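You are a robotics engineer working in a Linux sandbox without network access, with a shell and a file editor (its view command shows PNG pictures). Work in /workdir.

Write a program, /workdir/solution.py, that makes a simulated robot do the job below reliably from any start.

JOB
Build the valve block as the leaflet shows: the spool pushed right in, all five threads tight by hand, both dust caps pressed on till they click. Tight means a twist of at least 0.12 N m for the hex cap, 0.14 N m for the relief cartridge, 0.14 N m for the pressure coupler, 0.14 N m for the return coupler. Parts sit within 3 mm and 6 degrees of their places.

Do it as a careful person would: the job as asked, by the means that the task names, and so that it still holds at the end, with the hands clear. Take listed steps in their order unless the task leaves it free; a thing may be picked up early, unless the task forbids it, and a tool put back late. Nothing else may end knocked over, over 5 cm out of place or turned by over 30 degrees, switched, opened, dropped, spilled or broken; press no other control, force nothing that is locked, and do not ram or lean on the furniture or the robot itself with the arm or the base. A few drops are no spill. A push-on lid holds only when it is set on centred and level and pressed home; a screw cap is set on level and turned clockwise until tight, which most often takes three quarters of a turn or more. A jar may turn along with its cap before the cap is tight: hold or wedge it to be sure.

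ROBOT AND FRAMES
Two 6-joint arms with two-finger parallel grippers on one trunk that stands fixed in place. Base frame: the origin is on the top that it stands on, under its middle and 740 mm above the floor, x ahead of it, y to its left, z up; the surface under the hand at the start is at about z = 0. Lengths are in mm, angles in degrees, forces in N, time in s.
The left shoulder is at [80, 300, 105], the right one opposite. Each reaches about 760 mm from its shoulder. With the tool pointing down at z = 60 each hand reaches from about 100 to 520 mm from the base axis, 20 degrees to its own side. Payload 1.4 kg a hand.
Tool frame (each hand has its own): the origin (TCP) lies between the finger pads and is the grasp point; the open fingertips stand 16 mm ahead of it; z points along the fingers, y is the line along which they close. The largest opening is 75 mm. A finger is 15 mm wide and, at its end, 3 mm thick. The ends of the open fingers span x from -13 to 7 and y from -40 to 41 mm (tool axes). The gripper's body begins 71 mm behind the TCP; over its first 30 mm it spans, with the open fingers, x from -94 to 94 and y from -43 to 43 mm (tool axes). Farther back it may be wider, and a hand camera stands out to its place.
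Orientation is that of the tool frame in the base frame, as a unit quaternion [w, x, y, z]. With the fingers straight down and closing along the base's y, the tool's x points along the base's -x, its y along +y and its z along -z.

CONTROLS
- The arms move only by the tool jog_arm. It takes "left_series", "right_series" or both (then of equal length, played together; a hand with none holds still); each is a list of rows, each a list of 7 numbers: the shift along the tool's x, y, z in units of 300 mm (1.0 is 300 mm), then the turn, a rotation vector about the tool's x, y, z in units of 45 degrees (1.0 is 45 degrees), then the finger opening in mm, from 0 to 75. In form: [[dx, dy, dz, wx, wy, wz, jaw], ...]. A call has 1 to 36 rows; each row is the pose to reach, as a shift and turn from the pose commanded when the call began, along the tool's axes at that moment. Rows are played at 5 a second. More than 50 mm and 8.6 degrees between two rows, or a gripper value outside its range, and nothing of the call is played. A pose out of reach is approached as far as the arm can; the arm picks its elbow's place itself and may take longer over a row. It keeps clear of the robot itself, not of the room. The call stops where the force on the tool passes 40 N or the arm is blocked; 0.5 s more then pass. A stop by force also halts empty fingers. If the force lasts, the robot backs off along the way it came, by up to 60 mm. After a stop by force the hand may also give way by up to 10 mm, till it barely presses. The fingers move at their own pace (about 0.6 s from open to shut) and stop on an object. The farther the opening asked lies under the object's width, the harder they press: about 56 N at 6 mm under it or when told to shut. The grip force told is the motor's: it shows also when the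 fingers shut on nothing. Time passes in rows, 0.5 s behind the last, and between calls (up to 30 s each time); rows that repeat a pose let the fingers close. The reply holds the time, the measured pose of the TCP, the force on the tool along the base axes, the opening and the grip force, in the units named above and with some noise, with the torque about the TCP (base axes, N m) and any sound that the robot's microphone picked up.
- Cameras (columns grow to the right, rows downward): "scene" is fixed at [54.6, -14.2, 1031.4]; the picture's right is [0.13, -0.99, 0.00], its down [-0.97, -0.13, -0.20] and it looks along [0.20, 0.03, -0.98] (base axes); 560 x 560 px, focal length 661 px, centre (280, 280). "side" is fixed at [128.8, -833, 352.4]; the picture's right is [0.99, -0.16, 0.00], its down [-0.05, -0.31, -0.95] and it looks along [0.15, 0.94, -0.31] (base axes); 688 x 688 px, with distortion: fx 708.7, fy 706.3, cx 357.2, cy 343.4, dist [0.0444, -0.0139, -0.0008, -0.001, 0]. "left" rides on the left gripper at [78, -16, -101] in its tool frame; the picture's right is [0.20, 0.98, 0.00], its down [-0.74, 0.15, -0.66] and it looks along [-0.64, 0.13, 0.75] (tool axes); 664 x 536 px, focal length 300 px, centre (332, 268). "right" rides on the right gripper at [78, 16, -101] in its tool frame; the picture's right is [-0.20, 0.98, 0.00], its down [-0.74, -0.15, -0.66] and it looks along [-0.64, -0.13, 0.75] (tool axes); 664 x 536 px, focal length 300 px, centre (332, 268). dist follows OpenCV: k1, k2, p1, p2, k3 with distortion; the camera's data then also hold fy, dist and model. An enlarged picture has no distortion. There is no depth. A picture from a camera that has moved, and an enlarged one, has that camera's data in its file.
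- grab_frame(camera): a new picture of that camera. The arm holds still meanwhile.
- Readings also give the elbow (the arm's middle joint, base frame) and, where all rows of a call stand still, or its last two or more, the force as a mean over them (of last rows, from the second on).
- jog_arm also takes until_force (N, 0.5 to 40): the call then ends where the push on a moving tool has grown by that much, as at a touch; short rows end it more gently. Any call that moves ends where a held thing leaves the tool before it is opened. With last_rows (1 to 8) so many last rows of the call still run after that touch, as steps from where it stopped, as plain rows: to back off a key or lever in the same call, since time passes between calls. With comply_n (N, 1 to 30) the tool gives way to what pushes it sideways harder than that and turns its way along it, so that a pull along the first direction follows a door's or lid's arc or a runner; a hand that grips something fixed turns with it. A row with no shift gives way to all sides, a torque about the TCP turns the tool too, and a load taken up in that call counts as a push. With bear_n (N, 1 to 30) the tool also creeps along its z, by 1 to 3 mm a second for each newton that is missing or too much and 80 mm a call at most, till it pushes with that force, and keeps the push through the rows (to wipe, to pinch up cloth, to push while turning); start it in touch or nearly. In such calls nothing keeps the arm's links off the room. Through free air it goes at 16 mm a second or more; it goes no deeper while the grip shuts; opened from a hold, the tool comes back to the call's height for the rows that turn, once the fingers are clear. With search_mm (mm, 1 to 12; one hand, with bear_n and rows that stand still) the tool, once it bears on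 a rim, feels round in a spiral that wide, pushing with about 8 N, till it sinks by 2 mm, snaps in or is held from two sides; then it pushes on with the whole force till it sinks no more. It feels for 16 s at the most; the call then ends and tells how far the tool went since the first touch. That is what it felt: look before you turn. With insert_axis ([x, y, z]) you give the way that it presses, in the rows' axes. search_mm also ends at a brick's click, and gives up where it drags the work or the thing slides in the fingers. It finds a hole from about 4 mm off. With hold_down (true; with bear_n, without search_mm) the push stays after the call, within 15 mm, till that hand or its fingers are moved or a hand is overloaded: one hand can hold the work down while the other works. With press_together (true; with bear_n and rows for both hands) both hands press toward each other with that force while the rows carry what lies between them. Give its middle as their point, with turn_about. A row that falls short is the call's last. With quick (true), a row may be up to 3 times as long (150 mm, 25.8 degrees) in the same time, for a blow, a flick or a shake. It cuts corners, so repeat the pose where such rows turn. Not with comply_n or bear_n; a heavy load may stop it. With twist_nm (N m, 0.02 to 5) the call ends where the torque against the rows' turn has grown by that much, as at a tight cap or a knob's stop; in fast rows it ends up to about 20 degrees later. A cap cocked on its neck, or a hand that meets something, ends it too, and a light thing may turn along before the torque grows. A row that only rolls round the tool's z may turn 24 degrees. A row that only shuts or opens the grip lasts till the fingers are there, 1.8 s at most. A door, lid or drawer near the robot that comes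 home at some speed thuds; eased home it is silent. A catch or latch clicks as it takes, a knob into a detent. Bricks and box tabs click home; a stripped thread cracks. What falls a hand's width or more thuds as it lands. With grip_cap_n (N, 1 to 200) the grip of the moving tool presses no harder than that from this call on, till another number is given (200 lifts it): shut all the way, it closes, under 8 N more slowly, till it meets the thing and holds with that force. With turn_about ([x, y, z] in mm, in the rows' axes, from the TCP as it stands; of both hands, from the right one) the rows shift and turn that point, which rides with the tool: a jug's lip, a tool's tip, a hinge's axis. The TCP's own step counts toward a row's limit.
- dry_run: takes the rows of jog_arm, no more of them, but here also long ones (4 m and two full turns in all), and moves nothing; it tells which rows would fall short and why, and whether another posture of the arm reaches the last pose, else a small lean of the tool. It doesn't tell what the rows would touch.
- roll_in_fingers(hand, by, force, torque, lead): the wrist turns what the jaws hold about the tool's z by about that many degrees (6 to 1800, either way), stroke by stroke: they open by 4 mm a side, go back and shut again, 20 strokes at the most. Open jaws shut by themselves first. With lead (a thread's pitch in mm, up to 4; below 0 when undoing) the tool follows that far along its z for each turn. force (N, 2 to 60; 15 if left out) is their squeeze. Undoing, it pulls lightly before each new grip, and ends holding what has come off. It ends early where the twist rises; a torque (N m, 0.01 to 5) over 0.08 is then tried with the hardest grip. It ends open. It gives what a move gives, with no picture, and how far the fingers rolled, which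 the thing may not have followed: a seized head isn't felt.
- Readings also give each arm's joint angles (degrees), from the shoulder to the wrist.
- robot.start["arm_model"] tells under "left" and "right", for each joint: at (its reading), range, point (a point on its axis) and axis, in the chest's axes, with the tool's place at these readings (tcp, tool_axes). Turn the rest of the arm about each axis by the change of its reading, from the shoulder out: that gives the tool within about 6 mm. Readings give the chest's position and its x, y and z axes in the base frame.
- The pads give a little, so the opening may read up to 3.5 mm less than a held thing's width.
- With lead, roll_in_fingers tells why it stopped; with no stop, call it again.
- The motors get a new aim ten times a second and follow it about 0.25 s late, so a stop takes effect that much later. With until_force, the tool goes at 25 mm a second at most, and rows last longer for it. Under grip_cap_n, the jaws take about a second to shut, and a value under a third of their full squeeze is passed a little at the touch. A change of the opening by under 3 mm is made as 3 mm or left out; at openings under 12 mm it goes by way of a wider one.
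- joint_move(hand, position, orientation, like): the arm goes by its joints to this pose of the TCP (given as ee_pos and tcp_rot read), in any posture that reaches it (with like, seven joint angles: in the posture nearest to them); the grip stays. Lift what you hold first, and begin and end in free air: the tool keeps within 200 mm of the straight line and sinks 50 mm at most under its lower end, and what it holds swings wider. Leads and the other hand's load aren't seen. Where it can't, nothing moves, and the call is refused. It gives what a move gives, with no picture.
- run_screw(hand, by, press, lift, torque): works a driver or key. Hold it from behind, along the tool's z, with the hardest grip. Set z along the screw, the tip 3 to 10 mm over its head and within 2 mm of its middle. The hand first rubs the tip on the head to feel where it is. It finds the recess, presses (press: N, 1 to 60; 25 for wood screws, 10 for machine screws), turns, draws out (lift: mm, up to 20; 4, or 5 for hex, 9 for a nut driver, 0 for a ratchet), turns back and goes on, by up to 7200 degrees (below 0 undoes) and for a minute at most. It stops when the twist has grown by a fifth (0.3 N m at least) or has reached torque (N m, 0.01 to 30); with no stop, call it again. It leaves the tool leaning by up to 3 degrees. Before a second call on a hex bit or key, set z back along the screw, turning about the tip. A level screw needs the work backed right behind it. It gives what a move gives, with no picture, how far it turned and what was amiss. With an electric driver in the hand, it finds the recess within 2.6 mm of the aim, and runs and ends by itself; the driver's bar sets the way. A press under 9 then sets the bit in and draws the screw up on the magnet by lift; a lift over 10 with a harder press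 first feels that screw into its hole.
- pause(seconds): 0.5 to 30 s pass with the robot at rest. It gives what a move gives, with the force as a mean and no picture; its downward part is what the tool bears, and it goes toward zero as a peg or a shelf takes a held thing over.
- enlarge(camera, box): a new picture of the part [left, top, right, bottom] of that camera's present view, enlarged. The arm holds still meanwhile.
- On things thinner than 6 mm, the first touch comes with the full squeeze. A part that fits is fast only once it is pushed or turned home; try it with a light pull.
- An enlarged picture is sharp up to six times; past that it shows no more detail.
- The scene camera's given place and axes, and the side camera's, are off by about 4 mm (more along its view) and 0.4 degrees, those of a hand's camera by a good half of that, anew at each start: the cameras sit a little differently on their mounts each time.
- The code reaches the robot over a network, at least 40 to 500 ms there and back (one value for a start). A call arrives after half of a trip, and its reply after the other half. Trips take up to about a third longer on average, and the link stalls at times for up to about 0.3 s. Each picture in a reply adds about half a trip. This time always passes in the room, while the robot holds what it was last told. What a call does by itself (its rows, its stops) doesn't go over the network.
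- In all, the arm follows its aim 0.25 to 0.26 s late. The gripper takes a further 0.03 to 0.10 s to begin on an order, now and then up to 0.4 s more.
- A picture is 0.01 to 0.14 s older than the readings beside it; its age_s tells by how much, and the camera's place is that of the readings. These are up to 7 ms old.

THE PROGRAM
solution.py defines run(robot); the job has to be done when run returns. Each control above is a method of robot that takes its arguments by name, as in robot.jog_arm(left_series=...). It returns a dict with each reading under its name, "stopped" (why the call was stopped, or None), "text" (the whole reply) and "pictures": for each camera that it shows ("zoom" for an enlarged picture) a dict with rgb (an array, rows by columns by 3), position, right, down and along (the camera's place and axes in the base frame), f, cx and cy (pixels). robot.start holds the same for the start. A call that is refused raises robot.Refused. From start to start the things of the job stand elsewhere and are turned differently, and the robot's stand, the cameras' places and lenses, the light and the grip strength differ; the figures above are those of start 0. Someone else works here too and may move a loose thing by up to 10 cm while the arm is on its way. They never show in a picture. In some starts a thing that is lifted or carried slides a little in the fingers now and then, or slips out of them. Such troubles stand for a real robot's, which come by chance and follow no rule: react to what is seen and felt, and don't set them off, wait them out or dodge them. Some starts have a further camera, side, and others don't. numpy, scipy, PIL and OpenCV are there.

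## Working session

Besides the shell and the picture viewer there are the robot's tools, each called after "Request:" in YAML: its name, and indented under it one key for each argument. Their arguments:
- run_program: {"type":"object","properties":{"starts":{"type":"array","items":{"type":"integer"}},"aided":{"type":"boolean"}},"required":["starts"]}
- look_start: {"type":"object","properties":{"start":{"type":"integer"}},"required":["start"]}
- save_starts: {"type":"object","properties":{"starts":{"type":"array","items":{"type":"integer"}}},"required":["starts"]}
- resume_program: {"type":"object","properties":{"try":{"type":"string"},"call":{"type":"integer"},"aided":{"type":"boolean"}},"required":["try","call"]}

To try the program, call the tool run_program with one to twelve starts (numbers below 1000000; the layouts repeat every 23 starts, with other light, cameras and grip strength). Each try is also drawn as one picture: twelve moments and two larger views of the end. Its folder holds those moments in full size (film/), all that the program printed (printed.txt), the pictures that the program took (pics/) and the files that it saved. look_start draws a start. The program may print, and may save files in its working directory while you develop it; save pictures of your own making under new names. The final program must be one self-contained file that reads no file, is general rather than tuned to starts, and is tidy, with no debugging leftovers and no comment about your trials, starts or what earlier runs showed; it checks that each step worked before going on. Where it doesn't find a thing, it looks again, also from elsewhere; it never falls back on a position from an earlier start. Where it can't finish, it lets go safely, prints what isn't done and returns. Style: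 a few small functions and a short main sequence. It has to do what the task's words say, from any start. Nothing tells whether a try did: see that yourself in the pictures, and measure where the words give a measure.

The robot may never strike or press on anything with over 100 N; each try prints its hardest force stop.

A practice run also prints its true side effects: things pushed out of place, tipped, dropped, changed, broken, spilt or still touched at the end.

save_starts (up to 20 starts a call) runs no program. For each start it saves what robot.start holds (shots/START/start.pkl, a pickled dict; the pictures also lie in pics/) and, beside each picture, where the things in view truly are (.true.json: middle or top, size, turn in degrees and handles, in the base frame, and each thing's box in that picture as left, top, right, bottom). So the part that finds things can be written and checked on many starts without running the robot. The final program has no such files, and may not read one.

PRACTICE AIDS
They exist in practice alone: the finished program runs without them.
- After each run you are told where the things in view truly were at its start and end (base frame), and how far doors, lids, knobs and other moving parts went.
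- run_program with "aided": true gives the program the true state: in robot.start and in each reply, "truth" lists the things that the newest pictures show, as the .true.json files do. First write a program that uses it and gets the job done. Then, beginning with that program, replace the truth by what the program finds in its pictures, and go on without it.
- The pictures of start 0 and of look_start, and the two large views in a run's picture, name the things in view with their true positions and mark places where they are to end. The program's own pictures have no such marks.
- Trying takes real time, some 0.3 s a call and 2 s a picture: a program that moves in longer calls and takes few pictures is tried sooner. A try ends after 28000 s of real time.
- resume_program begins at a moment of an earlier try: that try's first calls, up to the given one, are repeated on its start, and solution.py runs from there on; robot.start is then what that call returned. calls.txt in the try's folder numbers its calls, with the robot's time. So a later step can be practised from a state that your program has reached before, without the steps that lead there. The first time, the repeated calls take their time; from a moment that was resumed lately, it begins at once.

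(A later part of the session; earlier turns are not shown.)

```bash
cd /workdir && cat src/a_geometry.py src/a_things.py src/b_picture.py src/c_kinematics.py
```

```text
import collections
import contextlib
import functools
import itertools

import cv2
import numpy as np
from scipy.optimize import least_squares
from scipy.spatial import ConvexHull
from scipy.spatial.transform import Rotation

X, Y, Z = np.eye(3)
RANDOM = np.random.default_rng(0)


class Setback(Exception):
    """A step did not work out and has to be looked at again."""


# ---------------------------------------------------------------- geometry (mm, degrees)

def pose(shift=(0, 0, 0), turn=(0, 0, 0)):
    """4x4 poses from shifts and rotation vectors; both may be stacks."""
    turn = np.radians(turn)
    angle = np.linalg.norm(turn, axis=-1)[..., None, None] / np.pi
    skew = np.cross(np.eye(3), turn[..., None, :])
    out = np.zeros(np.broadcast_shapes(np.shape(shift), turn.shape)[:-1] + (4, 4))
    out[..., :3, :3] = np.eye(3) + np.sinc(angle) * skew + np.sinc(angle / 2) ** 2 / 2 * skew @ skew
    out[..., :3, 3] = shift
    out[..., 3, 3] = 1
    return out


def spin(axis, angles):
    return pose(turn=np.multiply.outer(angles, axis))


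def inv(a):
    return np.linalg.inv(a)


def twist(a):
    """Shift and rotation vector of a pose, or of each in a list."""
    return np.concatenate([a[..., :3, 3], Rotation.from_matrix(a[..., :3, :3]).as_rotvec(degrees=True)], -1)


def carry(a, points):
    """Points (n, 3) given in the frames a, in the frame that a is given in."""
    return points @ np.swapaxes(a[..., :3, :3], -1, -2) + a[..., None, :3, 3]


def norm(v):
    return np.linalg.norm(v, axis=-1)


def unit(v):
    return v / (norm(v)[..., None] + 1e-9)


def between(a, b, n):
    """n poses on the straight way from a (left out) to b."""
    share = np.arange(1, n + 1)[:, None] / n
    out = pose(turn=share * twist(b @ inv(a))[3:]) @ a
    out[:, :3, 3] = a[:3, 3] + share * (b[:3, 3] - a[:3, 3])
    return out


def align(a, b):
    """The pose a, moved onto b's origin and swung the shortest way onto its z axis."""
    cross = np.cross(a[:3, 2], b[:3, 2])
    swing = unit(cross) * np.degrees(np.arctan2(norm(cross), a[:3, 2] @ b[:3, 2]))
    return pose(b[:3, 3], swing) @ pose(-a[:3, 3]) @ a


def solid(place, size, rounding=0.0):
    """A box about the frame's origin, with its upright edges rounded."""
    return inv(place), np.array(size) / 2, rounding


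def cage(low, high):
    """Points along the edges of a box."""
    grid = np.array(list(itertools.product(*(np.linspace(a, b, (b - a) // 22 + 2) for a, b in zip(low, high)))))
    return grid[((grid == low) | (grid == high)).sum(1) > 1]


def distance(points, solids):
    """Signed distance from points (..., 3) to the nearest of the solids."""
    nearest = np.full(points.shape[:-1], 1e3)
    for to_local, half, rounding in solids:
        p = np.abs(points @ to_local[:3, :3].T + to_local[:3, 3]) - half
        x, y, z = p[..., 0] + rounding, p[..., 1] + rounding, p[..., 2]
        side = np.hypot(np.maximum(x, 0), np.maximum(y, 0)) + np.minimum(np.maximum(x, y), 0) - rounding
        gap = np.hypot(np.maximum(side, 0), np.maximum(z, 0)) + np.minimum(np.maximum(side, z), 0)
        nearest = np.minimum(nearest, gap)
    return nearest


# ---------------------------------------------------------------- the block and its station

# The block's frame: on the bench under its middle, x toward the spool's bore, y toward the ports P and T.
BLOCK = np.array([150.0, 96.0, 60.0])
PORTS = {"CV1": (-52, -28, 8.8), "CV2": (-2, -28, 8.8), "RV": (50, -28, 10.8), "P": (-30, 29, 7.8), "T": (30, 29, 9.8)}
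BORE = pose((75, 0, 38), Y * 90)  # the mouth of the spool's bore, z outward
RINGS = {"P": 15.75, "T": 17.75}  # radius of the red and of the blue ring
# The block, its nest, the racks and the spool's cradle: middle, size, and the level at which a part rests there.
FIXTURES = [((0, 0), BLOCK, 60), ((0, 0), (184, 130, 8), 8), ((0, 0), (166, 112, 19), 8), ((-195, 0), (106, 150, 18), 9),
            ((-305, 25), (48, 48, 16), 16), ((247, 50), (176, 56, 18), 18), ((234, -50), (83, 36, 22), 11)]
STORES = [((0, 450), (1400, 220, 115), 0), ((-900, 100), (340, 900, 115), 0), ((900, 100), (340, 900, 115), 0)]  # cartons
LEAFLET, LEAN = np.array([420, 0, 292]), spin(X, -25)


# ---------------------------------------------------------------- pictures

class Picture:
    """An image and the camera that took it."""

    def __init__(self, data, camera=None, screens=()):
        self.rgb, self.screens = data["rgb"].astype(np.float32), screens
        self.size = np.array(self.rgb.shape[1::-1])
        self.focal = np.array([data["f"], data.get("fy", data["f"])])
        self.centre = np.array([data["cx"], data["cy"]]) - 0.5
        self.camera = pose(data["position"]) if camera is None else camera
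        if camera is None:
            self.camera[:3, :3] = Rotation.from_matrix(np.c_[data["right"], data["down"], data["along"]]).as_matrix()

    def project(self, points):
        local = (points - self.camera[:3, 3]) @ self.camera[:3, :3]
        return local[..., :2] / np.maximum(local[..., 2:], 1e-3) * self.focal + self.centre

    def shows(self, pixels, border=2):
        return ((pixels > border) & (pixels < self.size - 1 - border)).all(-1)

    def hides(self, points):
        """Which points lie behind one of the screens: convex bodies, given by their planes."""
        eye, hidden = self.camera[:3, 3], np.zeros(len(points), bool)
        for planes in self.screens:
            start, rate = planes[:, :3] @ eye + planes[:, 3] - 0.7, (points - eye) @ planes[:, :3].T
            cross = -start / np.where(rate == 0, 1e-9, rate)
            hidden |= np.where(rate < 0, cross, 0).max(1) < np.where(rate >= 0, cross, 1).min(1)
        return hidden

    def box(self, point, width):
        """The part of this view that holds so many mm about a point."""
        depth = (point - self.camera[:3, 3]) @ self.camera[:3, 2]
        half = self.size / 2 * np.clip(width * self.focal[1] / max(depth, 1) / self.size[1], 1 / 6, 1)
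        middle = np.clip(self.project(point), half, self.size - half)
        return np.clip(np.r_[middle - half, middle + half].round(), 0, np.tile(self.size, 2)).astype(int).tolist()


def sample(image, pixels):
    """Interpolates an image at pixels (..., 2)."""
    flat = np.clip(pixels, -1, 5000).reshape(-1, 2).astype(np.float32)
    rows = np.resize(flat, (len(flat) // 1024 + 1, 1024, 2))
    values = cv2.remap(image, rows, None, cv2.INTER_LINEAR, borderMode=cv2.BORDER_REPLICATE)
    return values.reshape(-1, *image.shape[2:])[:len(flat)].reshape(pixels.shape[:-1] + image.shape[2:])


def blur(image, sigma):
    return cv2.GaussianBlur(image, (0, 0), sigma)


def peak(profiles):
    """Place (between samples) and height of the highest point in each row; height 0 at the row's ends."""
    best = profiles[:, 1:-1].argmax(1) + 1
    before, top, after = (profiles[np.arange(len(best)), best + k] for k in (-1, 0, 1))
    place = best + np.clip((before - after) / (before - 2 * top + after - 1e-6) / 2, -0.5, 0.5)
    return place, top * (top >= np.maximum(before, after))


def crosswise(picture, points, tangents):
    """Pixels of points on curves, and the unit normals of these curves in the picture."""
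    pixels = picture.project(points)
    return pixels, unit(picture.project(points + 0.05 * tangents) - pixels)[..., ::-1] * [-1, 1]


def pull(picture, place, points, normals):
    """How many pixels points of a thing move along their normals for each twist of its frame."""
    moved = picture.project(carry(place @ pose(np.eye(6)[:, :3] * 0.01, np.eye(6)[:, 3:] * 0.01), points))
    return ((moved - picture.project(carry(place, points))) * normals).sum(-1).T / 0.01


# ---------------------------------------------------------------- the arm's build

JOINTS = [0, 1, 3, 4, 5, 6]  # places of the six joints among the seven readings
AXES = np.array([Z, Y, Y, Y, X, Z])
LINKS = np.array([[0, 0, 0], [20, 0, 104.8], [0, 0, 264.1], [-60.2, 0, 244.9], [0, 0, 74], [0, 0, 0]])
TOOL = pose((44, 0, 166.25))
MASSES = [(1, 1.5, (0, 0, 132)), (2, 1.0, (-50, 0, 122)), (3, 0.5, (-30, 0, 50)), (5, 1.3, (0, 0, 55))]
FRICTION = np.array([0.25, 0.55, 0.5, 0.33, 0.33, 0.33])  # degrees by which a joint trails its aim
BACKLASH = np.array([0.17, 0, 0, 0, 0.07, 0.05])
STIFFNESS = np.array([1.4, 1.4, 1.4, 0.17, 0.17, 0.17])  # N m a degree
BODY_CORNERS = np.array(list(itertools.product((-100, 9), (-65, 65), (-200, -56))))
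TIP = 16  # the fingertips' lead on the TCP
# Stations along a finger: z, its heel's x, its thickness.
FINGER = np.array([(-88, -98, 27), (-55, -98, 22), (-42, -74, 19), (-30, -56, 15), (-18, -38, 11), (-8, -26, 8),
                   (0, -19, 6.5), (6, -14, 5), (12, -9, 4), (TIP, -6, 2)])
# The boxes by which the robot keeps clear of itself: the shut fingers, the rest of the right hand, the first two links.
FINGER_CAGE = np.vstack([cage((-23, -9, -22), (11, 9, 13)), cage((-83, -21, -90), (8, 21, -31))])
HAND_CAGE = np.vstack([cage((-98, -47, -90), (6, 47, -59)), cage((-72, -29, -188), (-17, 29, -92)),
                       cage((56, 7, -131), (98, 33, -102)), cage((-8, -4, -132), (70, 21, -110))])
TRUNK = [(pose((7, 0, 107)), (94, 54, 68)), (pose((0, 0, 140)), (80, 50, 320))]


def chain(q):
    """Frames of the six links and the tool, on the arm's foot, for joint angles (..., 6)."""
    steps = pose(LINKS, AXES * q[..., None])
    frames = list(itertools.accumulate(np.moveaxis(steps, -3, 0), np.matmul))
    return np.stack(frames + [frames[-1] @ TOOL], -3)


def unchain(tool):
    """Joint angles that put the tool at these poses; NaN where it is out of reach."""
    wrist = (tool @ inv(TOOL))[..., :3, 3]
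    yaw = np.arctan2(wrist[..., 1], wrist[..., 0])
    r = spin(Z, -np.degrees(yaw)) @ tool
    pitch = np.arctan2(r[..., 0, 2], r[..., 2, 2]) % (2 * np.pi)
    out = norm(wrist[..., :2]) - LINKS[1, 0] - LINKS[4, 2] * np.sin(pitch)
    up = wrist[..., 2] - LINKS[1, 2] - LINKS[4, 2] * np.cos(pitch)
    upper, fore = norm(LINKS[2:4])
    cosine = (out ** 2 + up ** 2 - upper ** 2 - fore ** 2) / (2 * upper * fore)
    bend = np.arccos(np.where(np.abs(cosine) < 0.995, cosine, np.nan))
    shoulder = np.arctan2(out, up) - np.arctan2(fore * np.sin(bend), upper + fore * np.cos(bend))
    elbow = bend - np.arctan2(LINKS[3, 0], LINKS[3, 2])
    sway, roll = -np.arcsin(np.clip(r[..., 1, 2], -1, 1)), np.arctan2(r[..., 1, 0], r[..., 1, 1])
    return np.degrees(np.stack([yaw, shoulder, elbow, pitch - shoulder - elbow, sway, roll], -1))


def leverage(frames, point):
    """Axes of the joints, and how far a point on the tool moves for a radian of each."""
    axes = (frames[..., :6, :3, :3] @ AXES[..., None])[..., 0]
    return axes, np.cross(axes, point[..., None, :] - frames[..., :6, :3, 3])


def own_weight(q):
    """Torque of the arm's weight on each joint, N m."""
    frames, torque = chain(q), 0
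    for link, mass, middle in MASSES:
        moves = leverage(frames, carry(frames[..., link, :, :], np.array([middle]))[..., 0, :])[1]
        torque = torque - 0.00981 * mass * moves[..., 2] * (np.arange(6) <= link)
    return torque


def spread_apart(points, opening):
    """Points on the shut fingers as they stand at one opening, or at each of several."""
    return points + np.multiply.outer(opening, np.sign(points) * Y / 2)


def finger_outline(opening):
    """Points on the surface of both fingers, in the tool's frame."""
    points = [(x, side * y, z) for z, heel, thick in FINGER for side in (-1, 1)
              for x, y in ((6.5, 0.01), (6.5, thick), (heel / 2 + 3, thick), (heel, 0.01), (heel, thick * 0.6))]
    return spread_apart(np.array(points), opening)


def body_balls(side):
    """Balls (link, middle, radius) that cover the arm from the elbow to the fingers; link 6 is the tool."""
    balls = [(6, (x, y, -73), 17) for x in (-88, -60, -30, -2) for y in (-33, -11, 11, 33)]
    balls += [(6, (-44, 0, z), 33) for z in (-105, -135, -165)]
    balls += [(6, (88, side * 18, -112), 18), (6, (50, side * 12, -118), 9), (6, (15, side * 7, -121), 9)]
    balls += [(3, (-70, 0, 72), 42), (3, (-40, 0, 72), 38), (3, (0, 0, 35), 38)]
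    balls += [(2, (-60, 0, z), 38) for z in (245, 195, 145, 95, 45)] + [(2, (0, 0, 0), 42)]
    return [np.array(column) for column in zip(*balls)]


def trunk_solids(frames):
    return [solid(frame @ place, size) for frame, (place, size) in zip(frames, TRUNK)]
```

```bash
cd /workdir && cat src/d_arm.py src/e_shapes.py
```

```text
# ---------------------------------------------------------------- one arm

# What a calibration finds: joint offsets, sag per N m, the foot's pose and the camera's seat.
ERROR_MEAN = np.r_[np.zeros(6), 0, 0.04, 0.08, 0.2, 0.6, 0, 0, 0, 0, 0, -0.4, 0, np.zeros(6)]
ERROR_SPREAD = np.r_[[2.5] * 6, 1e-3, 0.03, 0.08, 0.2, 0.5, 1e-3, 20, 20, 20, 0.6, 0.6, 1e-3, [2.5] * 3, [0.25] * 3]


class Arm:
    """Moves one arm by its calibrated model, and keeps track of what it was last told."""

    def __init__(self, robot, name):
        self.robot, self.name = robot, name
        self.side = 1 if name == "right" else -1
        self.signs = np.array([self.side, 1, 1, 1, self.side, self.side])
        model = robot.start["arm_model"][name]
        self.foot = pose(model["point"][0] * (X + Y))
        self.limits = np.sort([self.angles(ends) for ends in np.transpose(model["range"])], 0)
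        self.balls = body_balls(self.side)
        self.prior = np.array([ERROR_MEAN, ERROR_SPREAD])
        self.errors, self.fix, self.sightings = ERROR_MEAN, np.eye(4), []
        self.refused = [np.full(6, np.inf)]  # postures that the robot wouldn't take
        self.part, self.hold, self.girth = None, None, 0  # what it holds, its pose in the tool's frame, and its width there
        self.opening, self.joints, self.clicked = 75.0, self.angles(model["at"]), False
        self.read(robot.start)
        self.mount = inv(self.read_pose(self.q)) @ Picture(robot.start["pictures"][name]).camera
        self.resync()

    def angles(self, readings):
        return (np.array(readings)[JOINTS] - [0, 0, 0, 0, 90, 0]) * self.signs

    def read_pose(self, q):
        return self.foot @ chain(q)[..., 6, :, :]

    def read(self, reply):
        """Takes in a reply; the TCP's place sharpens the coarser joint readings."""
        self.reply = reply
        q = self.angles(reply[self.name + "_joint angles"])
        frames = self.foot @ chain(q)
        moves = np.radians(leverage(frames, frames[6, :3, 3])[1])
        miss = reply[self.name + "_ee_pos"] - frames[6, :3, 3]
        self.q = q + moves @ np.linalg.solve(moves.T @ moves + 8 * np.eye(3), miss)
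        self.joints = np.clip(self.joints, self.q - BACKLASH, self.q + BACKLASH)
        self.width = reply[self.name + "_opening"]
        self.clicked |= any("heard" in line and "snap" in line for line in reply["text"].splitlines())

    def resync(self):
        """Tells the arm to stay where it is, so that its aim is known again."""
        self.aim, self.strained = np.clip(self.q, self.limits[0] + 1, self.limits[1] - 1), np.zeros(6)
        tool = self.read_pose(self.aim)
        x, y, z, w = Rotation.from_matrix(tool[:3, :3]).as_quat().tolist()
        with contextlib.suppress(self.robot.Refused):
            self.read(self.robot.joint_move(hand=self.name, position=tool[:3, 3].tolist(), orientation=[w, x, y, z],
                                            like=self.reply[self.name + "_joint angles"]))
            return #dbg
        log("!! resync refused", self.q) #dbg

    def frames(self, q, errors=None):
        """Where the links truly are at these readings."""
        errors = self.errors if errors is None else errors
        foot = self.foot @ pose(errors[12:15], errors[15:18])
        return foot @ chain(q + errors[:6] + errors[6:12] * own_weight(q))

    def ball_middles(self, frames):
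        links, middles, _ = self.balls
        return carry(frames[..., links, :, :], middles[:, None])[..., 0, :]

    def hand_gap(self, frames, opening, solids=()):
        """How far the boxes of the hand keep from the arm's first links, and from solids."""
        cages = spread_apart(FINGER_CAGE, opening), HAND_CAGE * (1, self.side, 1)
        hand = np.concatenate([carry(frames[:, 6], points) for points in cages], 1)
        own = [distance(carry(inv(frames[:, link]), hand), [solid(*box)]) for link, box in enumerate(TRUNK)]
        return np.min([distance(hand, solids), *own], (0, 2))

    def screens(self):
        """The fingers and the gripper's body, as they stand in the camera's way."""
        fingers = finger_outline(self.width + 1)
        bodies = fingers[fingers[:, 1] > 0], fingers[fingers[:, 1] < 0], BODY_CORNERS
        return [ConvexHull(carry(self.tool(), corners)).equations for corners in bodies]

    def seat(self, errors=None):
        """The camera's pose in the tool's frame."""
        errors = self.errors if errors is None else errors
        return pose(errors[18:21], errors[21:24]) @ self.mount

    def tool(self):
        return self.fix @ self.frames(self.joints)[6]

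    def holds(self):
        """Whether the fingers stand as far apart as they do on its part."""
        return self.part is not None and -6 < self.width - self.girth < 6

    def load(self):
        """Points on the part that it holds, in the tool's frame."""
        return carry(self.hold, self.part.shape.hull[::3]) if self.part else np.zeros((0, 3))

    def solve(self, tools):
        """Readings at which the tool truly has these poses."""
        foot = self.fix @ self.foot @ pose(self.errors[12:15], self.errors[15:18])
        q = unchain(inv(foot) @ tools) - self.errors[:6]
        return q - self.errors[6:12] * own_weight(q)

    def learn(self, block, seen, info):
        """Refits the model to one more picture, in which the block at its known place seemed to be at seen."""
        top = pose(BLOCK * Z)
        doubt = inv(info + 1e-3 * np.eye(6)) + np.diag([0.35] * 3 + [0.12] * 3) ** 2
        self.sightings.append((self.joints, inv(seen @ top) @ self.tool() @ self.seat(), np.linalg.cholesky(inv(doubt)).T))
        q, cameras, weights = map(np.array, zip(*self.sightings))

        def misses(errors):
            off = twist(cameras @ inv(self.frames(q, errors)[:, 6] @ self.seat(errors)) @ block @ top)
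            off = (weights @ off[..., None]).ravel()
            return np.r_[off / (1 + (off / 3) ** 2) ** 0.25, (errors - self.prior[0]) / self.prior[1]]

        self.errors = least_squares(misses, self.errors, x_scale=self.prior[1], max_nfev=12).x
        self.fix = np.eye(4)

    def leeway(self, q):
        """Degrees to the nearest joint stop, or to where the wrist comes over the arm's foot; negative out of reach."""
        outward = LINKS[1, 0] + carry(spin(Y, q[..., 1:4].cumsum(-1)), LINKS[2:5, None])[..., 0].sum((-1, -2))
        stops = np.minimum(q - self.limits[0], self.limits[1] - q).min(-1)
        return np.nan_to_num(np.minimum(stops, (outward - 55) / 4), nan=-99)

    def lag(self):
        """By how many degrees a joint trails its aim at most, the lead for a push left aside."""
        return (np.abs(self.aim - self.q) - np.abs(self.strained)).max()

    def send(self, aims, opening=None, **options):
        """Plays joint aims, one a row. Tells whether twist_nm ended them; any other stop is a setback."""
        self.opening = self.opening if opening is None else float(np.clip(opening, 0, 75))
        ends = np.vstack([self.aim, aims])
        steps = twist(inv(self.read_pose(ends[:-1])) @ self.read_pose(ends[1:]))
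        splits = np.max([norm(steps[:, :3]) / 45, norm(steps[:, 3:]) / 8, np.abs(np.diff(ends, axis=0)).max(1) / 8], 0).astype(int) + 1
        aims = np.vstack([np.linspace(a, b, n + 1)[1:] for a, b, n in zip(ends, aims, splits)])
        for first in range(0, len(aims), 36):
            part = aims[first:first + 36]
            steps = inv(self.read_pose(self.aim)) @ self.read_pose(part)
            rows = [[*row, self.opening] for row in (twist(steps) / ([300] * 3 + [45] * 3)).tolist()]
            try:
                self.read(self.robot.jog_arm(**{self.name + "_series": rows}, **options))
                self.aim, stop = part[-1], self.reply["stopped"]
                short = self.reply.get(f"{self.name} hand out of reach, approached as far as the arm can")
                if not stop and self.lag() > 2.5:
                    log("!! lag", self.aim, self.q, self.strained) #dbg
                    self.read(self.robot.pause(seconds=1))
            except self.robot.Refused as refusal:
                stop, short = str(refusal), None
                log("!! refused", stop, self.aim, self.q, ends[:3]) #dbg
            if stop or "heard" in self.reply["text"]: log("    stop:", str(stop)[:150], [l for l in self.reply["text"].splitlines() if "heard" in l]) #dbg
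            if short or not stop and self.lag() > 4: log("!! short", self.name, self.aim, self.q, short) #dbg
            if not stop and self.lag() > (1.5 if short else 8):
                stop = "it fell short"
                self.refused.append(self.aim)
            if stop or short:
                self.resync()
            if stop and "torque" in stop:
                return True
            if stop:
                raise Setback(f"the {self.name} arm was stopped: {stop}")
        return False

    def follow(self, path, opening=None, push=np.zeros(3), **options):
        """Goes through these postures, aiming ahead of each joint by its friction.

        A push (N) at the TCP, or a load, takes a further lead, as the joints are springs."""
        if self.leeway(np.array(path)).min() < min(self.leeway(self.joints), 0) - 1:
            raise Setback(f"the {self.name} arm can't go that way")
        push = push + (self.part.shape.weight * Z if self.part else 0)
        aims, last, lead = [], self.joints, self.aim - self.strained - self.joints
        for q in path:
            lead = np.clip(lead + 4 * (q - last), -FRICTION - BACKLASH, FRICTION + BACKLASH)
            aims.append(q + lead)
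            last = q
        frames = self.frames(np.array(path))
        strained = leverage(frames, frames[:, 6, :3, 3])[1] @ push / 1000 / STIFFNESS
        share = np.minimum(np.arange(1, len(path) + 1) / min(len(path), 3), 1)[:, None]
        aims, self.strained = aims + share * strained + (1 - share) * self.strained, strained[-1]
        return self.send(aims, opening, **options)

    def glide(self, tool, step=20.0, opening=None):
        """Moves the tool in a straight line, by so many mm a row."""
        now = self.tool()
        way = twist(inv(now) @ tool)
        self.follow(self.solve(between(now, tool, int(max(norm(way[:3]) / step, norm(way[3:]) / 6)) + 1)), opening)

    def rise(self, height=35.0):
        """Goes straight up, by that much or as far as it can."""
        path = self.solve(pose(np.arange(1, height // 5 + 1)[:, None] * 5 * Z) @ self.tool())
        self.follow([self.joints, *path[np.minimum.accumulate(self.leeway(path)) > 0]])

    def settle(self, tool, within, point=np.zeros(3), weights=1):
        """Creeps up on a pose till a point on the tool is that near to its place, or comes no nearer."""
        goal, gaps = self.solve(tool), [np.inf] * 3
        for _ in range(8):
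            now = carry(self.tool(), point[None])[0]
            way = carry(tool, point[None])[0] - now
            gaps.append(norm(way * weights))
            if gaps[-1] < within or np.ptp(gaps[-4:]) < 0.3 or np.isnan(goal).any():
                break
            moves = np.radians(leverage(self.frames(self.joints), now)[1])
            wrist = (goal - self.joints)[3:] * (np.abs(goal - self.joints)[3:] > 0.25)
            miss = np.r_[np.linalg.lstsq(moves[:3].T, way - wrist @ moves[3:], rcond=1e-2)[0], wrist]
            sign = np.sign(miss)
            lead = np.clip(sign * (self.aim - self.strained - self.q), 0.8 * FRICTION, 2 * FRICTION) + BACKLASH
            self.send([np.where(np.abs(miss) > 0.035, self.joints + self.strained + miss + sign * lead, self.aim)])
        log("    settle", np.array(gaps[3:])) #dbg

    def grip(self, opening, force=200):
        self.send([self.aim], opening, grip_cap_n=force)

    def let_go(self, opening):
        """Eases off, then opens the fingers."""
        self.follow([self.joints])
        self.part = None
        self.grip(opening)

    def look(self, point=None, width=None):
        """A picture from the hand; with a point, so many mm about it, enlarged."""
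        camera = self.tool() @ self.seat()
        if point is None:
            return Picture(self.robot.grab_frame(camera=self.name)["pictures"][self.name], camera, self.screens())
        whole = Picture(self.robot.start["pictures"][self.name], camera)
        reply = self.robot.enlarge(camera=self.name, box=whole.box(point, width))
        return Picture(reply["pictures"]["zoom"], camera, self.screens())


# ---------------------------------------------------------------- the parts' shapes

STEEL, BLACK, BRASS, YELLOW, RED, BLUE = range(6)
ROUND, HEX = 0, 1


class Shape:
    """A turned part, standing on its frame's origin as it does in the block."""

    def __init__(self, name, rests, waist, usual, *sections):
        """rests: the tilts at which it can lie. waist: how low the fingertips come on it. usual: how well it matches.

        Sections, from the foot up: length, radius (to the flats), finish, form, bevels below and above."""
        self.name, self.rests, self.waist, self.usual, rows, z = name, rests, waist, usual, [], 0
        for length, radius, finish, form, below, above in sections:
            ends = (z + 1e-3, radius - below), (z + below + 2e-3, radius), (z + length - above - 1e-3, radius)
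            rows += [(*end, finish, form) for end in ends + ((z + length, radius - above),)]
            z += length
        self.z, self.r, self.finish, self.form = np.array(rows).T
        self.length, self.widest = z, (self.r * (1 + 0.155 * self.form)).max()
        self.girth, self.flats = 2 * self.radius(waist + 5, 30), np.interp(waist + 5, self.z, self.form) > 0.5
        self.weight = 1.9e-4 * np.diff(self.z) @ self.r[1:] ** 2 if self.finish.max() < RED else 0
        self.hull = self.surface(self.z[:, None], np.arange(0, 360, 30)).reshape(-1, 3)
        self.hull = self.hull[ConvexHull(self.hull).vertices]

    def middle(self, place):
        return place[..., :3, 3] + place[..., :3, 2] * self.length / 2

    def radius(self, z, angle, flats=None):
        """Flats face the frame's y axis."""
        corner = 1 / np.cos(np.radians(angle % 60 - 30)) - 1
        return (np.interp(z, self.z, self.r, -1, -1) if flats is None else flats) * (1 + np.interp(z, self.z, self.form) * corner)

    def surface(self, z, angle, flats=None):
        r = self.radius(z, angle, flats)
        return np.stack([r * np.cos(np.radians(angle)), r * np.sin(np.radians(angle)), z + 0 * r], -1)

    def span(self, tools, slack=0.0):
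        """How wide it is between fingers at these poses in its frame, were they larger all round by slack."""
        skin = self.surface(np.linspace(0.3, self.length - 0.3, 25)[:, None], np.arange(0, 360, 15)).reshape(-1, 3)
        x, y, z = np.moveaxis(carry(inv(tools), skin), -1, 0)
        covered = (z < TIP + slack) & (x < 6.5 + slack) & (x > np.interp(z, *FINGER.T[:2]) - slack)
        return 2 * np.abs(y * covered).max(-1)

    def in_sight(self, points, eye):
        """Which of its points the part doesn't hide itself."""
        rays = points[:, None] + np.geomspace(0.7, 50, 22)[:, None] * unit(eye - points)[:, None]
        angles = np.degrees(np.arctan2(rays[..., 1], rays[..., 0]))
        return (norm(rays[..., :2]) > self.radius(rays[..., 2], angles) - 0.05).all(1)

    def edges(self, eye):
        """Points and tangents of the rims and outlines that show from there."""
        rims = self.z[np.r_[True, np.hypot(np.diff(self.z), np.diff(self.r)) > 0.3]][:, None]
        angles = np.arange(5, 360, 10)
        points = [self.surface(rims, angles)]
        tangents = [self.surface(rims, angles + 5) - self.surface(rims, angles - 5)]
        z = np.arange(0.6, self.length, 0.8)
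        z = z[np.abs(z[:, None] - self.z).min(1) > 0.25]
        hexagon = np.interp(z, self.z, self.form) > 0.5
        touch = np.arccos(np.minimum(self.radius(z[~hexagon], 30) / (norm(eye[:2]) + 1e-6), 1))[:, None] * [-1, 1]
        for heights, angles in (z[~hexagon], np.degrees(np.arctan2(eye[1], eye[0]) + touch)), (z[hexagon], np.arange(6) * 60):
            points.append(self.surface(heights[:, None], angles))
            tangents.append(8 * (self.surface(heights[:, None] + 0.1, angles) - points[-1]))
        points, tangents = (np.vstack([v.reshape(-1, 3) for v in lists]) for lists in (points, tangents))
        shown = self.in_sight(points, eye)
        return points[shown], tangents[shown]

    @functools.lru_cache(4000)
    def aspect(self, *sight):
        """How it looks from afar: edges and their tangents, its skin and the finishes there, and points just outside."""
        view = np.linalg.svd([sight])[2][::-1].T
        points, tangents = self.edges(250 * unit(np.array(sight)) + self.length / 2 * Z)
        apart = np.unique((points @ view[:, :2] / 1.2).round() @ (1000, 1), return_index=True)[1]
        z, r = np.r_[0, self.z, self.length], np.r_[0, self.r, 0]
        way = np.r_[0, np.hypot(np.diff(z), np.diff(r)).cumsum()]
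        z, r = (np.interp(np.arange(0.5, way[-1]), way, v)[:, None] for v in (z.clip(self.z[0]), r))
        skin = self.surface(z, np.arange(0, 360, 6), r).reshape(-1, 3)
        skin = skin[np.argsort(-skin @ sight)]
        cells = (skin @ view[:, :2] / 1.6).round().astype(int) + 80
        skin = skin[np.unique(cells @ (1000, 1), return_index=True)[1]]
        mask = np.zeros((160, 160), np.uint8)
        mask[tuple(cells.T)] = 1
        around = (np.argwhere(cv2.dilate(mask, None) > mask) - 80) * 1.6
        around = np.insert(around, 2, (skin @ view[:, 2]).mean(), 1) @ view.T
        return points[apart], tangents[apart], skin, self.finish[np.searchsorted(self.z, skin[:, 2] - 1e-4)].astype(int), around

    def resting(self, tilt, yaw):
        """Its pose on the plane z = 0, with its middle over the origin."""
        place = spin(Z, yaw) @ spin(X, tilt) @ pose(-self.length / 2 * Z)
        return pose(-carry(place, self.hull)[:, 2].min() * Z) @ place


POPPET = Shape("poppet", (0, 90, 180), 7, 0.44, (5.8, 7.55, STEEL, ROUND, 3.4, 0), (1, 7.55, BLACK, ROUND, 0, 0),
               (6, 7.55, STEEL, ROUND, 0, 0), (1, 7.55, BLACK, ROUND, 0, 0), (4.2, 7.55, STEEL, ROUND, 0, 0.6))
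SPRING = Shape("spring", (0, 90, 30), 6, 0.4, (0.01, 5, BRASS, ROUND, 0, 0), *[(3, 6.8, BRASS, ROUND, 0, 0)] * 5,
               (0.01, 5, BRASS, ROUND, 0, 0))
HEX_CAP = Shape("hex cap", (0, 64, 90, 180), 11, 0.6, (9, 7.4, BLACK, ROUND, 1, 0), (10, 11, BLACK, HEX, 1, 1))
CARTRIDGE = Shape("relief cartridge", (90,), 43, 0.52, (4, 8.4, STEEL, ROUND, 1, 0), (2.2, 8.9, BLACK, ROUND, 0, 0),
                  (5.8, 8.4, STEEL, ROUND, 0, 0), (8, 9.3, STEEL, ROUND, 0, 0), (14, 13, STEEL, HEX, 1, 0.7),
                  (14, 9, STEEL, ROUND, 0, 0), (10, 9.5, YELLOW, ROUND, 0, 1.5))
PRESSURE = Shape("pressure coupler", (90,), 31.5, 0.36, (10, 6.4, STEEL, ROUND, 1, 0), (12, 12, STEEL, HEX, 1, 1),
                 (7, 11, STEEL, ROUND, 0, 1), (6, 8, STEEL, ROUND, 0, 0), (2.5, 8, BLACK, ROUND, 0, 0),
                 (6.5, 8, STEEL, ROUND, 0, 1.5))
RETURN = Shape("return coupler", (90,), 40, 0.6, (10, 8.4, BRASS, ROUND, 1, 0), (12, 13.5, BRASS, HEX, 1.2, 0.6),
               (17, 12, BRASS, ROUND, 0, 0), (15, 14.4, BRASS, ROUND, 0.6, 0.6), (0.01, 9, BRASS, ROUND, 0, 0))
SPOOL = Shape("spool", (90,), 87, 0.5, (14, 7, STEEL, ROUND, 1, 0),
              *[(6, 4.7, STEEL, ROUND, 0, 0), (12, 7, STEEL, ROUND, 0, 0)] * 2,
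              (6, 4.7, STEEL, ROUND, 0, 0), (14, 7, STEEL, ROUND, 0, 0), (4, 10, STEEL, ROUND, 0, 0.5),
              (10, 5, STEEL, ROUND, 0, 0), (22, 12, BLACK, ROUND, 2, 2))
RED_CAP = Shape("red dust cap", (0, 90, 180), 7, 0.55, (0.01, 8.5, RED, ROUND, 0, 0), (18, 11.9, RED, ROUND, 0, 1))
BLUE_CAP = Shape("blue dust cap", (0, 61, 90, 180), 12, 0.44, (10, 7.5, BLUE, ROUND, 1, 0), (12, 12.9, BLUE, ROUND, 0, 1))
KIT = 2 * [POPPET, SPRING, HEX_CAP] + [CARTRIDGE, SPOOL, PRESSURE, RETURN, RED_CAP, BLUE_CAP]
SHAPES = KIT[3:] #dbg


class Part:
    """A part as it was last seen: how well it matched as a whole (score), and how well its edges were met."""

    def __init__(self, shape, place, score=1, met=1):
        self.shape, self.place, self.score, self.met = shape, place, score, met
        self.fitted, self.tries = False, 0

    def trust(self):
        """How surely it is there: about 1 if seen clearly, and less for each vain try to take it."""
        return self.met * np.sqrt(max(self.score, 0)) / self.shape.usual * 0.75 ** self.tries

    def middle(self):
        return self.shape.middle(self.place)

    def screen(self):
        return ConvexHull(carry(self.place, self.shape.hull)).equations

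    def solid(self):
        radius, length = self.shape.widest, self.shape.length
        return solid(self.place @ pose(length / 2 * Z), (2 * radius, 2 * radius, length), radius)

    def covers(self, other):
        """Whether, seen from above, the other's middle lies on it."""
        return distance(other.middle() * (X + Y) + self.middle() * Z, [self.solid()]) < 4

    def overlaps(self, other):
        return self.covers(other) or other.covers(self)
```

```bash
cd /workdir && cat src/f_block.py src/g_parts.py
```

```text
# ---------------------------------------------------------------- seeing the block

def block_edges(eye):
    """Edges on the block that face the eye: points, tangents (brighter on their right), channel, chamfer's foot."""
    edges = []
    angles = np.linspace(0, 2 * np.pi, 40, endpoint=False)
    ring = np.c_[np.cos(angles), np.sin(angles), 0 * angles]
    for x, y, radius in PORTS.values():
        edges.append((ring * radius + (x, y, BLOCK[2]), ring, 0, -0.8 * (ring + Z)))
    for channel, (port, radius) in enumerate(RINGS.items(), 1):
        middle = (*PORTS[port][:2], BLOCK[2])
        edges += [(ring * (radius + side * 1.25) + middle, -side * ring, channel, 0 * ring) for side in (-1, 1)]
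    for out, along in ((X, Y), (-X, Y), (Y, X), (-Y, X)):
        points = (out / 2 + np.linspace(-0.46, 0.46, 40)[:, None] * along + Z) * BLOCK - 0.5 * out
        edges.append((points, np.tile(-out, (40, 1)), 0, np.tile(0.5 * (out - Z), (40, 1))))
    edges = [(points, np.cross(Z, normals), channel, feet) for points, normals, channel, feet in edges]
    if unit(eye - BORE[:3, 3])[0] > 0.6:
        turn = BORE[:3, :3].T
        edges += [(carry(BORE, 8.3 * ring), np.cross(Z, ring) @ turn, 0, -0.8 * (ring + Z) @ turn)] * 2
    points, tangents, channels, feet = zip(*edges)
    return np.vstack(points), np.vstack(tangents), np.repeat(channels, 40), np.vstack(feet)


def block_channels(rgb):
    """Brightness, redness and blueness."""
    return np.stack([rgb.min(-1), rgb[..., 0] - rgb[..., 1], rgb[..., 2] - rgb[..., 0]], -1)


def fit_block(picture, block, spread):
    """Fits the block's pose to a picture, from a guess that is good to about spread (mm, degrees).

    Returns the pose, the information on its twist, and the share of the edges in view that were met."""
    points, tangents, channels, feet = block_edges((inv(block) @ picture.camera)[:3, 3])
    image = block_channels(blur(picture.rgb, 0.7))
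    prior, guess = np.repeat(spread, 3) ** -2.0, block @ pose(BLOCK * Z)
    top, points = guess, points - BLOCK * Z
    scale = picture.focal[0] / norm(top[:3, 3] - picture.camera[:3, 3])
    for reach in np.maximum(np.geomspace(min(2.5 * spread[0], 6) * scale, 0.8 * scale, 7), 2):
        pixels, across = crosswise(picture, carry(top, points), tangents @ top[:3, :3].T)
        steps = np.arange(-reach - 1, reach + 1.1, 0.5)
        values = sample(image, pixels[:, None] + steps[:, None] * across[:, None])[np.arange(len(points)), :, channels]
        place, height = peak(values[:, 2:] - values[:, :-2])
        miss = steps[1] + place / 2
        to_foot = ((picture.project(carry(top, points + feet)) - pixels) * across).sum(1)
        miss = np.where(np.abs(miss - to_foot) < np.abs(miss), miss - to_foot, miss)
        in_view = picture.shows(pixels, reach) & ~picture.hides(carry(top, points))
        slopes, noise, step = pull(picture, top, points, across), max(reach / 6, 0.3), np.zeros(6)
        for _ in range(5):
            weights = in_view * (height > 4) / (noise ** 2 + (miss - slopes @ step) ** 2) / 10
            info = slopes.T * weights @ slopes
            step = np.linalg.solve(info + np.diag(prior), slopes.T @ (weights * miss) - prior * twist(inv(guess) @ top))
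        top = top @ pose(step[:3], step[3:])
    met = in_view & (height > 4) & (np.abs(miss - slopes @ step) < 2 * noise)
    return top @ pose(-BLOCK * Z), info, met.sum() / max(in_view.sum(), 150)


def spot_block(picture, around, span, turns):
    """Searches a square of the bench for the block's top. Returns its match (0 to 1) and pose."""
    cell = 2.0
    axis = np.arange(-span, span + 1, cell)
    grid = np.stack(np.meshgrid(axis, axis, [BLOCK[2]]), -1)[:, :, 0]
    pixels = picture.project(carry(around, grid))
    rgb = sample(blur(picture.rgb, 0.8), pixels)
    plan = block_channels(rgb) / (blur(rgb.mean(-1), 6)[..., None] + 30)
    plan = (plan - blur(plan, 3)) * picture.shows(pixels)[..., None]
    best = (0, around)
    for turn in turns:
        local = carry(spin(Z, -turn), np.stack(np.meshgrid(*[np.arange(-90, 91, cell)] * 2, [0]), -1)[:, :, 0])[..., :2]
        pattern = (np.abs(local) < BLOCK[:2] / 2).all(-1)[..., None] * np.array([0.6, 0.1, -0.1])
        for x, y, radius in PORTS.values():
            pattern[norm(local - (x, y)) < radius, 0] = 0
        for port, colour in zip(RINGS, ((0.2, 0.9, -0.9), (0.2, -0.1, 0.7))):
            pattern[np.abs(norm(local - PORTS[port][:2]) - RINGS[port]) < 1.5] = colour
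        pattern = blur(pattern.astype(np.float32), 0.8)
        pattern -= blur(pattern, 3)
        mask = (np.abs(local) < BLOCK[:2] / 2 + 2).all(-1).astype(np.float32)
        energy = cv2.matchTemplate((blur(plan, 0.6) ** 2).sum(-1), mask, cv2.TM_CCORR) + 1
        pattern *= mask[..., None]
        match = cv2.matchTemplate(blur(plan, 0.6), pattern, cv2.TM_CCORR) / np.sqrt(energy * (pattern ** 2).sum())
        _, score, _, (col, row) = cv2.minMaxLoc(match)
        if score > best[0]:
            best = score, around @ pose((axis[col] + 90, axis[row] + 90, 0), Z * turn)
    return best


def spot_leaflet(pictures, block):
    """Finds the foot of the leaflet behind the block: a bright sheet with darker things around it."""
    share = np.linspace(-0.47, 0.47, 20)[:, None]
    sides = [((out / 2 + share * along + Z / 2) * LEAFLET, out) for out, along in ((X, Z), (-X, Z), (Z, X), (-Z, X))]
    images = [blur(np.log(picture.rgb[..., 0] + 20), 1.5) for picture in pictures]

    def contrast(feet, band):
        for picture, image in zip(pictures, images):
            inner, outer = (picture.project(carry(feet @ LEAN, np.vstack([rim + way * out for rim, out in sides])))
                            for way in (-band, band))
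            yield ((sample(image, inner) - sample(image, outer)).clip(-0.4, 0.4) * picture.shows(outer)).mean(1)

    best, spread = np.array([0, 200, 0]), np.array([80, 40, 10])
    for batches, band in (8, 12), (2, 8), (1, 5), (1, 4):
        tries = best + spread * RANDOM.normal(size=(1500 * batches, 3))
        feet = block @ pose(tries * (X + Y), tries * Z)
        score = np.concatenate([sum(contrast(batch, band)) for batch in np.split(feet, batches)])
        best, spread = tries[score.argmax()], spread / 3
    log("leaflet", best, score.max()) #dbg
    return feet[score.argmax()]


# ---------------------------------------------------------------- seeing the parts

def grain(image):
    """The direction of an image's edges as doubled angles; faint edges count nearly as much as strong ones."""
    slope = cv2.Sobel(image, cv2.CV_32F, 1, 0) + 1j * cv2.Sobel(image, cv2.CV_32F, 0, 1)
    energy = (np.abs(slope) ** 2).sum(-1)
    field = (slope ** 2).sum(-1) / (energy + 12 * np.quantile(energy, 0.3) + 1e-6)
    return np.dstack([field.real, field.imag]).astype(np.float32)


def doubled(normals):
    return np.stack([normals[..., 0] ** 2 - normals[..., 1] ** 2, 2 * normals[..., 0] * normals[..., 1]], -1)


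def outline(picture, shape, place):
    """Points and tangents, in its own frame, of a part's edges that show in a picture."""
    points, tangents = shape.edges((inv(place) @ picture.camera)[:3, 3])
    shown = picture.shows(picture.project(carry(place, points))) & ~picture.hides(carry(place, points))
    return points[shown], tangents[shown]


def agreement(picture, field, places, points, tangents):
    """How well (0 to 1) a part's edges at these places run with a picture's grain."""
    turned = tangents @ np.swapaxes(places[..., :3, :3], -1, -2)
    pixels, across = crosswise(picture, carry(places, points), turned)
    return np.maximum((sample(field, pixels) * doubled(across)).sum(-1), 0) @ norm(tangents) / max(norm(tangents).sum(), 40)


def fit_part(picture, shape, guess, spread, axes=np.eye(4), wide=False):
    """Fits a part's pose to a picture. spread: how far its middle may be off, as a twist in these axes.

    A wide fit starts from the best of many guesses. Returns the pose, and how well its edges are met."""
    middle, prior = pose(shape.middle(guess), twist(axes)[3:]), np.array(spread, float) ** -2
    scale = picture.focal[0] / norm(middle[:3, 3] - picture.camera[:3, 3])
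    image = blur(np.sqrt(picture.rgb), max(0.1 * scale, 0.8))
    field, steps = grain(image), np.linspace(-2, 2, 41)

    def refine(frame, inner):
        for reach in np.geomspace(1.5, 0.3, 6):
            place = frame @ inner
            points, tangents = outline(picture, shape, place)
            pixels, across = crosswise(picture, carry(place, points), tangents @ place[:3, :3].T)
            lines = pixels[:, None] + reach * scale * steps[:, None] * across[:, None]
            change = norm(sample(image, lines + across[:, None]) - sample(image, lines - across[:, None]))
            crest = np.pad((change[:, 1:-1] >= change[:, 2:]) & (change[:, 1:-1] >= change[:, :-2]), ((0, 0), (1, 1)))
            merit = crest * change ** 2 / (change ** 2 + 0.3 ** 2) * np.exp(-steps ** 2 / 2)
            slopes, misses = pull(picture, frame, carry(inner, points), across) / scale, reach * steps[merit.argmax(1)]
            step = np.zeros(6)
            for _ in range(5):
                weights = merit.max(1) / ((reach / 3) ** 2 + (misses - slopes @ step) ** 2) / 15
                step = np.linalg.solve(slopes.T * weights @ slopes + np.diag(prior),
                                       slopes.T @ (weights * misses) - prior * twist(inv(middle) @ frame))
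            frame = frame @ pose(step[:3], step[3:])
        met = agreement(picture, field, frame @ inner, *outline(picture, shape, frame @ inner))
        return met - 0.003 * prior @ twist(inv(middle) @ frame) ** 2, frame, inner

    fits = []
    for roll in (0, 20, 40) if wide and shape.form.any() else (0,):
        inner = inv(middle) @ guess @ spin(Z, roll)
        fits.append(refine(middle, inner))
        if wide:
            tries = RANDOM.normal(0, spread, (2000, 6))
            frames = middle @ pose(tries[:, :3], tries[:, 3:])
            edges = (some[::2] for some in outline(picture, shape, middle @ inner))
            merits = agreement(picture, blur(field, 0.3 * scale), frames @ inner, *edges)
            fits += [refine(frame, inner) for frame in frames[np.argsort(-merits)[:2]]]
    if wide:
        _, frame, inner = max(fits, key=lambda fit: fit[0])
        fits += [refine(pose(shift * unit(frame[:3, 3] - picture.camera[:3, 3])) @ frame, inner) for shift in (-4, 4)]
    met, frame, inner = max(fits, key=lambda fit: fit[0])
    return frame @ inner, met


def tints(rgb, usual):
    """How well each pixel goes with each finish; usual is the bench's brightness."""
    red, green, blue = np.moveaxis(np.log(rgb + 10), -1, 0)
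    redness, blueness = red - green, blue - green
    grey = np.exp(-(redness / 0.35) ** 2 - (blueness / 0.2) ** 2)
    shade = np.log(usual + 10) - green
    black = np.maximum(grey * np.minimum(1 + 3 * shade, 1), 2.5 * shade - 1.2 - 5 * np.maximum(blueness, 0))
    return np.dstack([grey, black, -5 * blueness - 0.75, -2.5 * blueness - 1, 3 * redness - 0.6, 5 * blueness - 0.5]).clip(0, 1)


class Overhead(Picture):
    """The surroundings of a point as the same camera would see them looking straight down, cell mm a pixel.

    Its maps tell how well each pixel goes with each finish, and with edges in eight directions."""

    def __init__(self, picture, point, span, cell):
        eye, axis = picture.camera[:3, 3], np.arange(-span, span, cell / 2)
        smooth = blur(picture.rgb, max(0.3 * cell * picture.focal[0] / norm(eye - point), 0.7))
        rgb = sample(smooth, picture.project(point + axis[:, None] * X - axis[:, None, None] * Y))
        cx, cy = (span + (eye - point)[:2] * (1, -1)) / cell + 0.5
        super().__init__({"rgb": rgb[::2, ::2], "f": (eye - point)[2] / cell, "cx": cx, "cy": cy}, pose(eye, X * 180))
        edges = grain(np.sqrt(rgb)) @ doubled(spin(Z, np.arange(8) * 22.5)[:, :2, 0]).T
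        maps = np.dstack([tints(rgb, np.median(picture.rgb[::8, ::8, 1])), np.maximum(edges, 0.35 * edges)])
        self.maps, self.cell = np.moveaxis(blur(maps.astype(np.float32), 0.8)[::2, ::2], -1, 0).copy(), cell

    def match(self, shape, place, reach=0):
        """The best match of a part within so many mm of a place, and where it lies; large parts count more."""
        n, sight = int(reach / self.cell), unit((self.camera[:3, 3] - shape.middle(place)) @ place[:3, :3])
        points, tangents, skin, finishes, around = shape.aspect(*(sight * (6 if n else 500)).round())
        windows = np.lib.stride_tricks.sliding_window_view(self.maps, (2 * n + 1,) * 2, (1, 2))

        def gather(points, channels):
            cols, rows = (self.project(carry(place, points)) - n).round().astype(int).clip(0, windows.shape[1] - 1).T
            return windows[channels, rows, cols]

        runs = (self.project(carry(place, points + tangents)) - self.project(carry(place, points))) * self.cell
        channels = 6 + (np.arctan2(runs[:, 0], -runs[:, 1]) / np.pi * 8).round().astype(int) % 8
        lengths = np.maximum(norm(runs), 1.1).astype(np.float32)
        edges = np.tensordot(lengths, gather(points, channels), 1) / np.sqrt(150 * lengths.sum())
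        rarity = 1 / (np.bincount(finishes)[finishes] + np.float32(15))
        inside = np.tensordot((rarity / rarity.sum()).astype(np.float32), gather(skin, finishes), 1)
        outside = gather(around, np.bincount(finishes).argmax()).mean(0)
        unusual = place[2, 2] < -0.9 or 0.8 < place[2, 2] < 0.93
        score = edges * inside * (1 - 0.8 * outside) * (0.8 if unusual else 1)
        row, col = np.unravel_index(score.argmax(), score.shape)
        return score.max(), pose(((col - n) * self.cell, (n - row) * self.cell, 0)) @ place


def guess_parts(picture, point, shapes, reach, cell):
    """Ways in which a part of one of these shapes may rest near a point, the likeliest first."""
    plan, guesses = Overhead(picture, point + 10 * Z, reach + 60, cell), []
    for shape in shapes:
        rim = int((60 - shape.length / 2) / cell)
        if plan.maps[int(shape.finish.max()), rim:-rim, rim:-rim].max() > 0.4:
            for tilt in shape.rests:
                for yaw in np.arange(0, 360 if tilt % 180 else 60 if shape.flats else 1, min(10, 500 / shape.length) * cell):
                    guesses.append(Part(shape, *plan.match(shape, pose(point) @ shape.resting(tilt, yaw), reach)[::-1]))
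    return sorted(guesses, key=lambda part: -part.score)


def recognise(picture, point, shapes):
    """The part that a close picture shows at a point of its support."""
    rivals, fine = [], Overhead(picture, point + 10 * Z, 75, 0.5)

    def refined(guess, wide):
        place, met = fit_part(picture, guess.shape, guess.place, (2, 2, 2, 4, 4, 6), wide=wide)
        return Part(guess.shape, place, fine.match(guess.shape, place)[0], met)

    for part in guess_parts(picture, point, shapes, 16, 1):
        alike = [other.place[:3, 2] @ part.place[:3, 2] for other in rivals if other.shape is part.shape]
        if len(rivals) < 9 and len(alike) < 6 and max(alike, default=0) < 0.9:
            rivals.append(part)
    rivals = sorted((refined(part, False) for part in rivals), key=lambda part: -part.score)
    rivals += [refined(part, True) for part in rivals[:2] if part.score > 0.18 and rivals[0].trust() < 1]
    log("    rivals", [(p.shape.name[:4], int(np.degrees(np.arccos(p.place[2, 2]))), round(float(p.score), 2), round(float(p.trust()), 2)) for p in sorted(rivals, key=lambda p: -p.score)[:3]]) #dbg
    return max(rivals, key=lambda part: part.score, default=Part(POPPET, pose(point), 0))
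```

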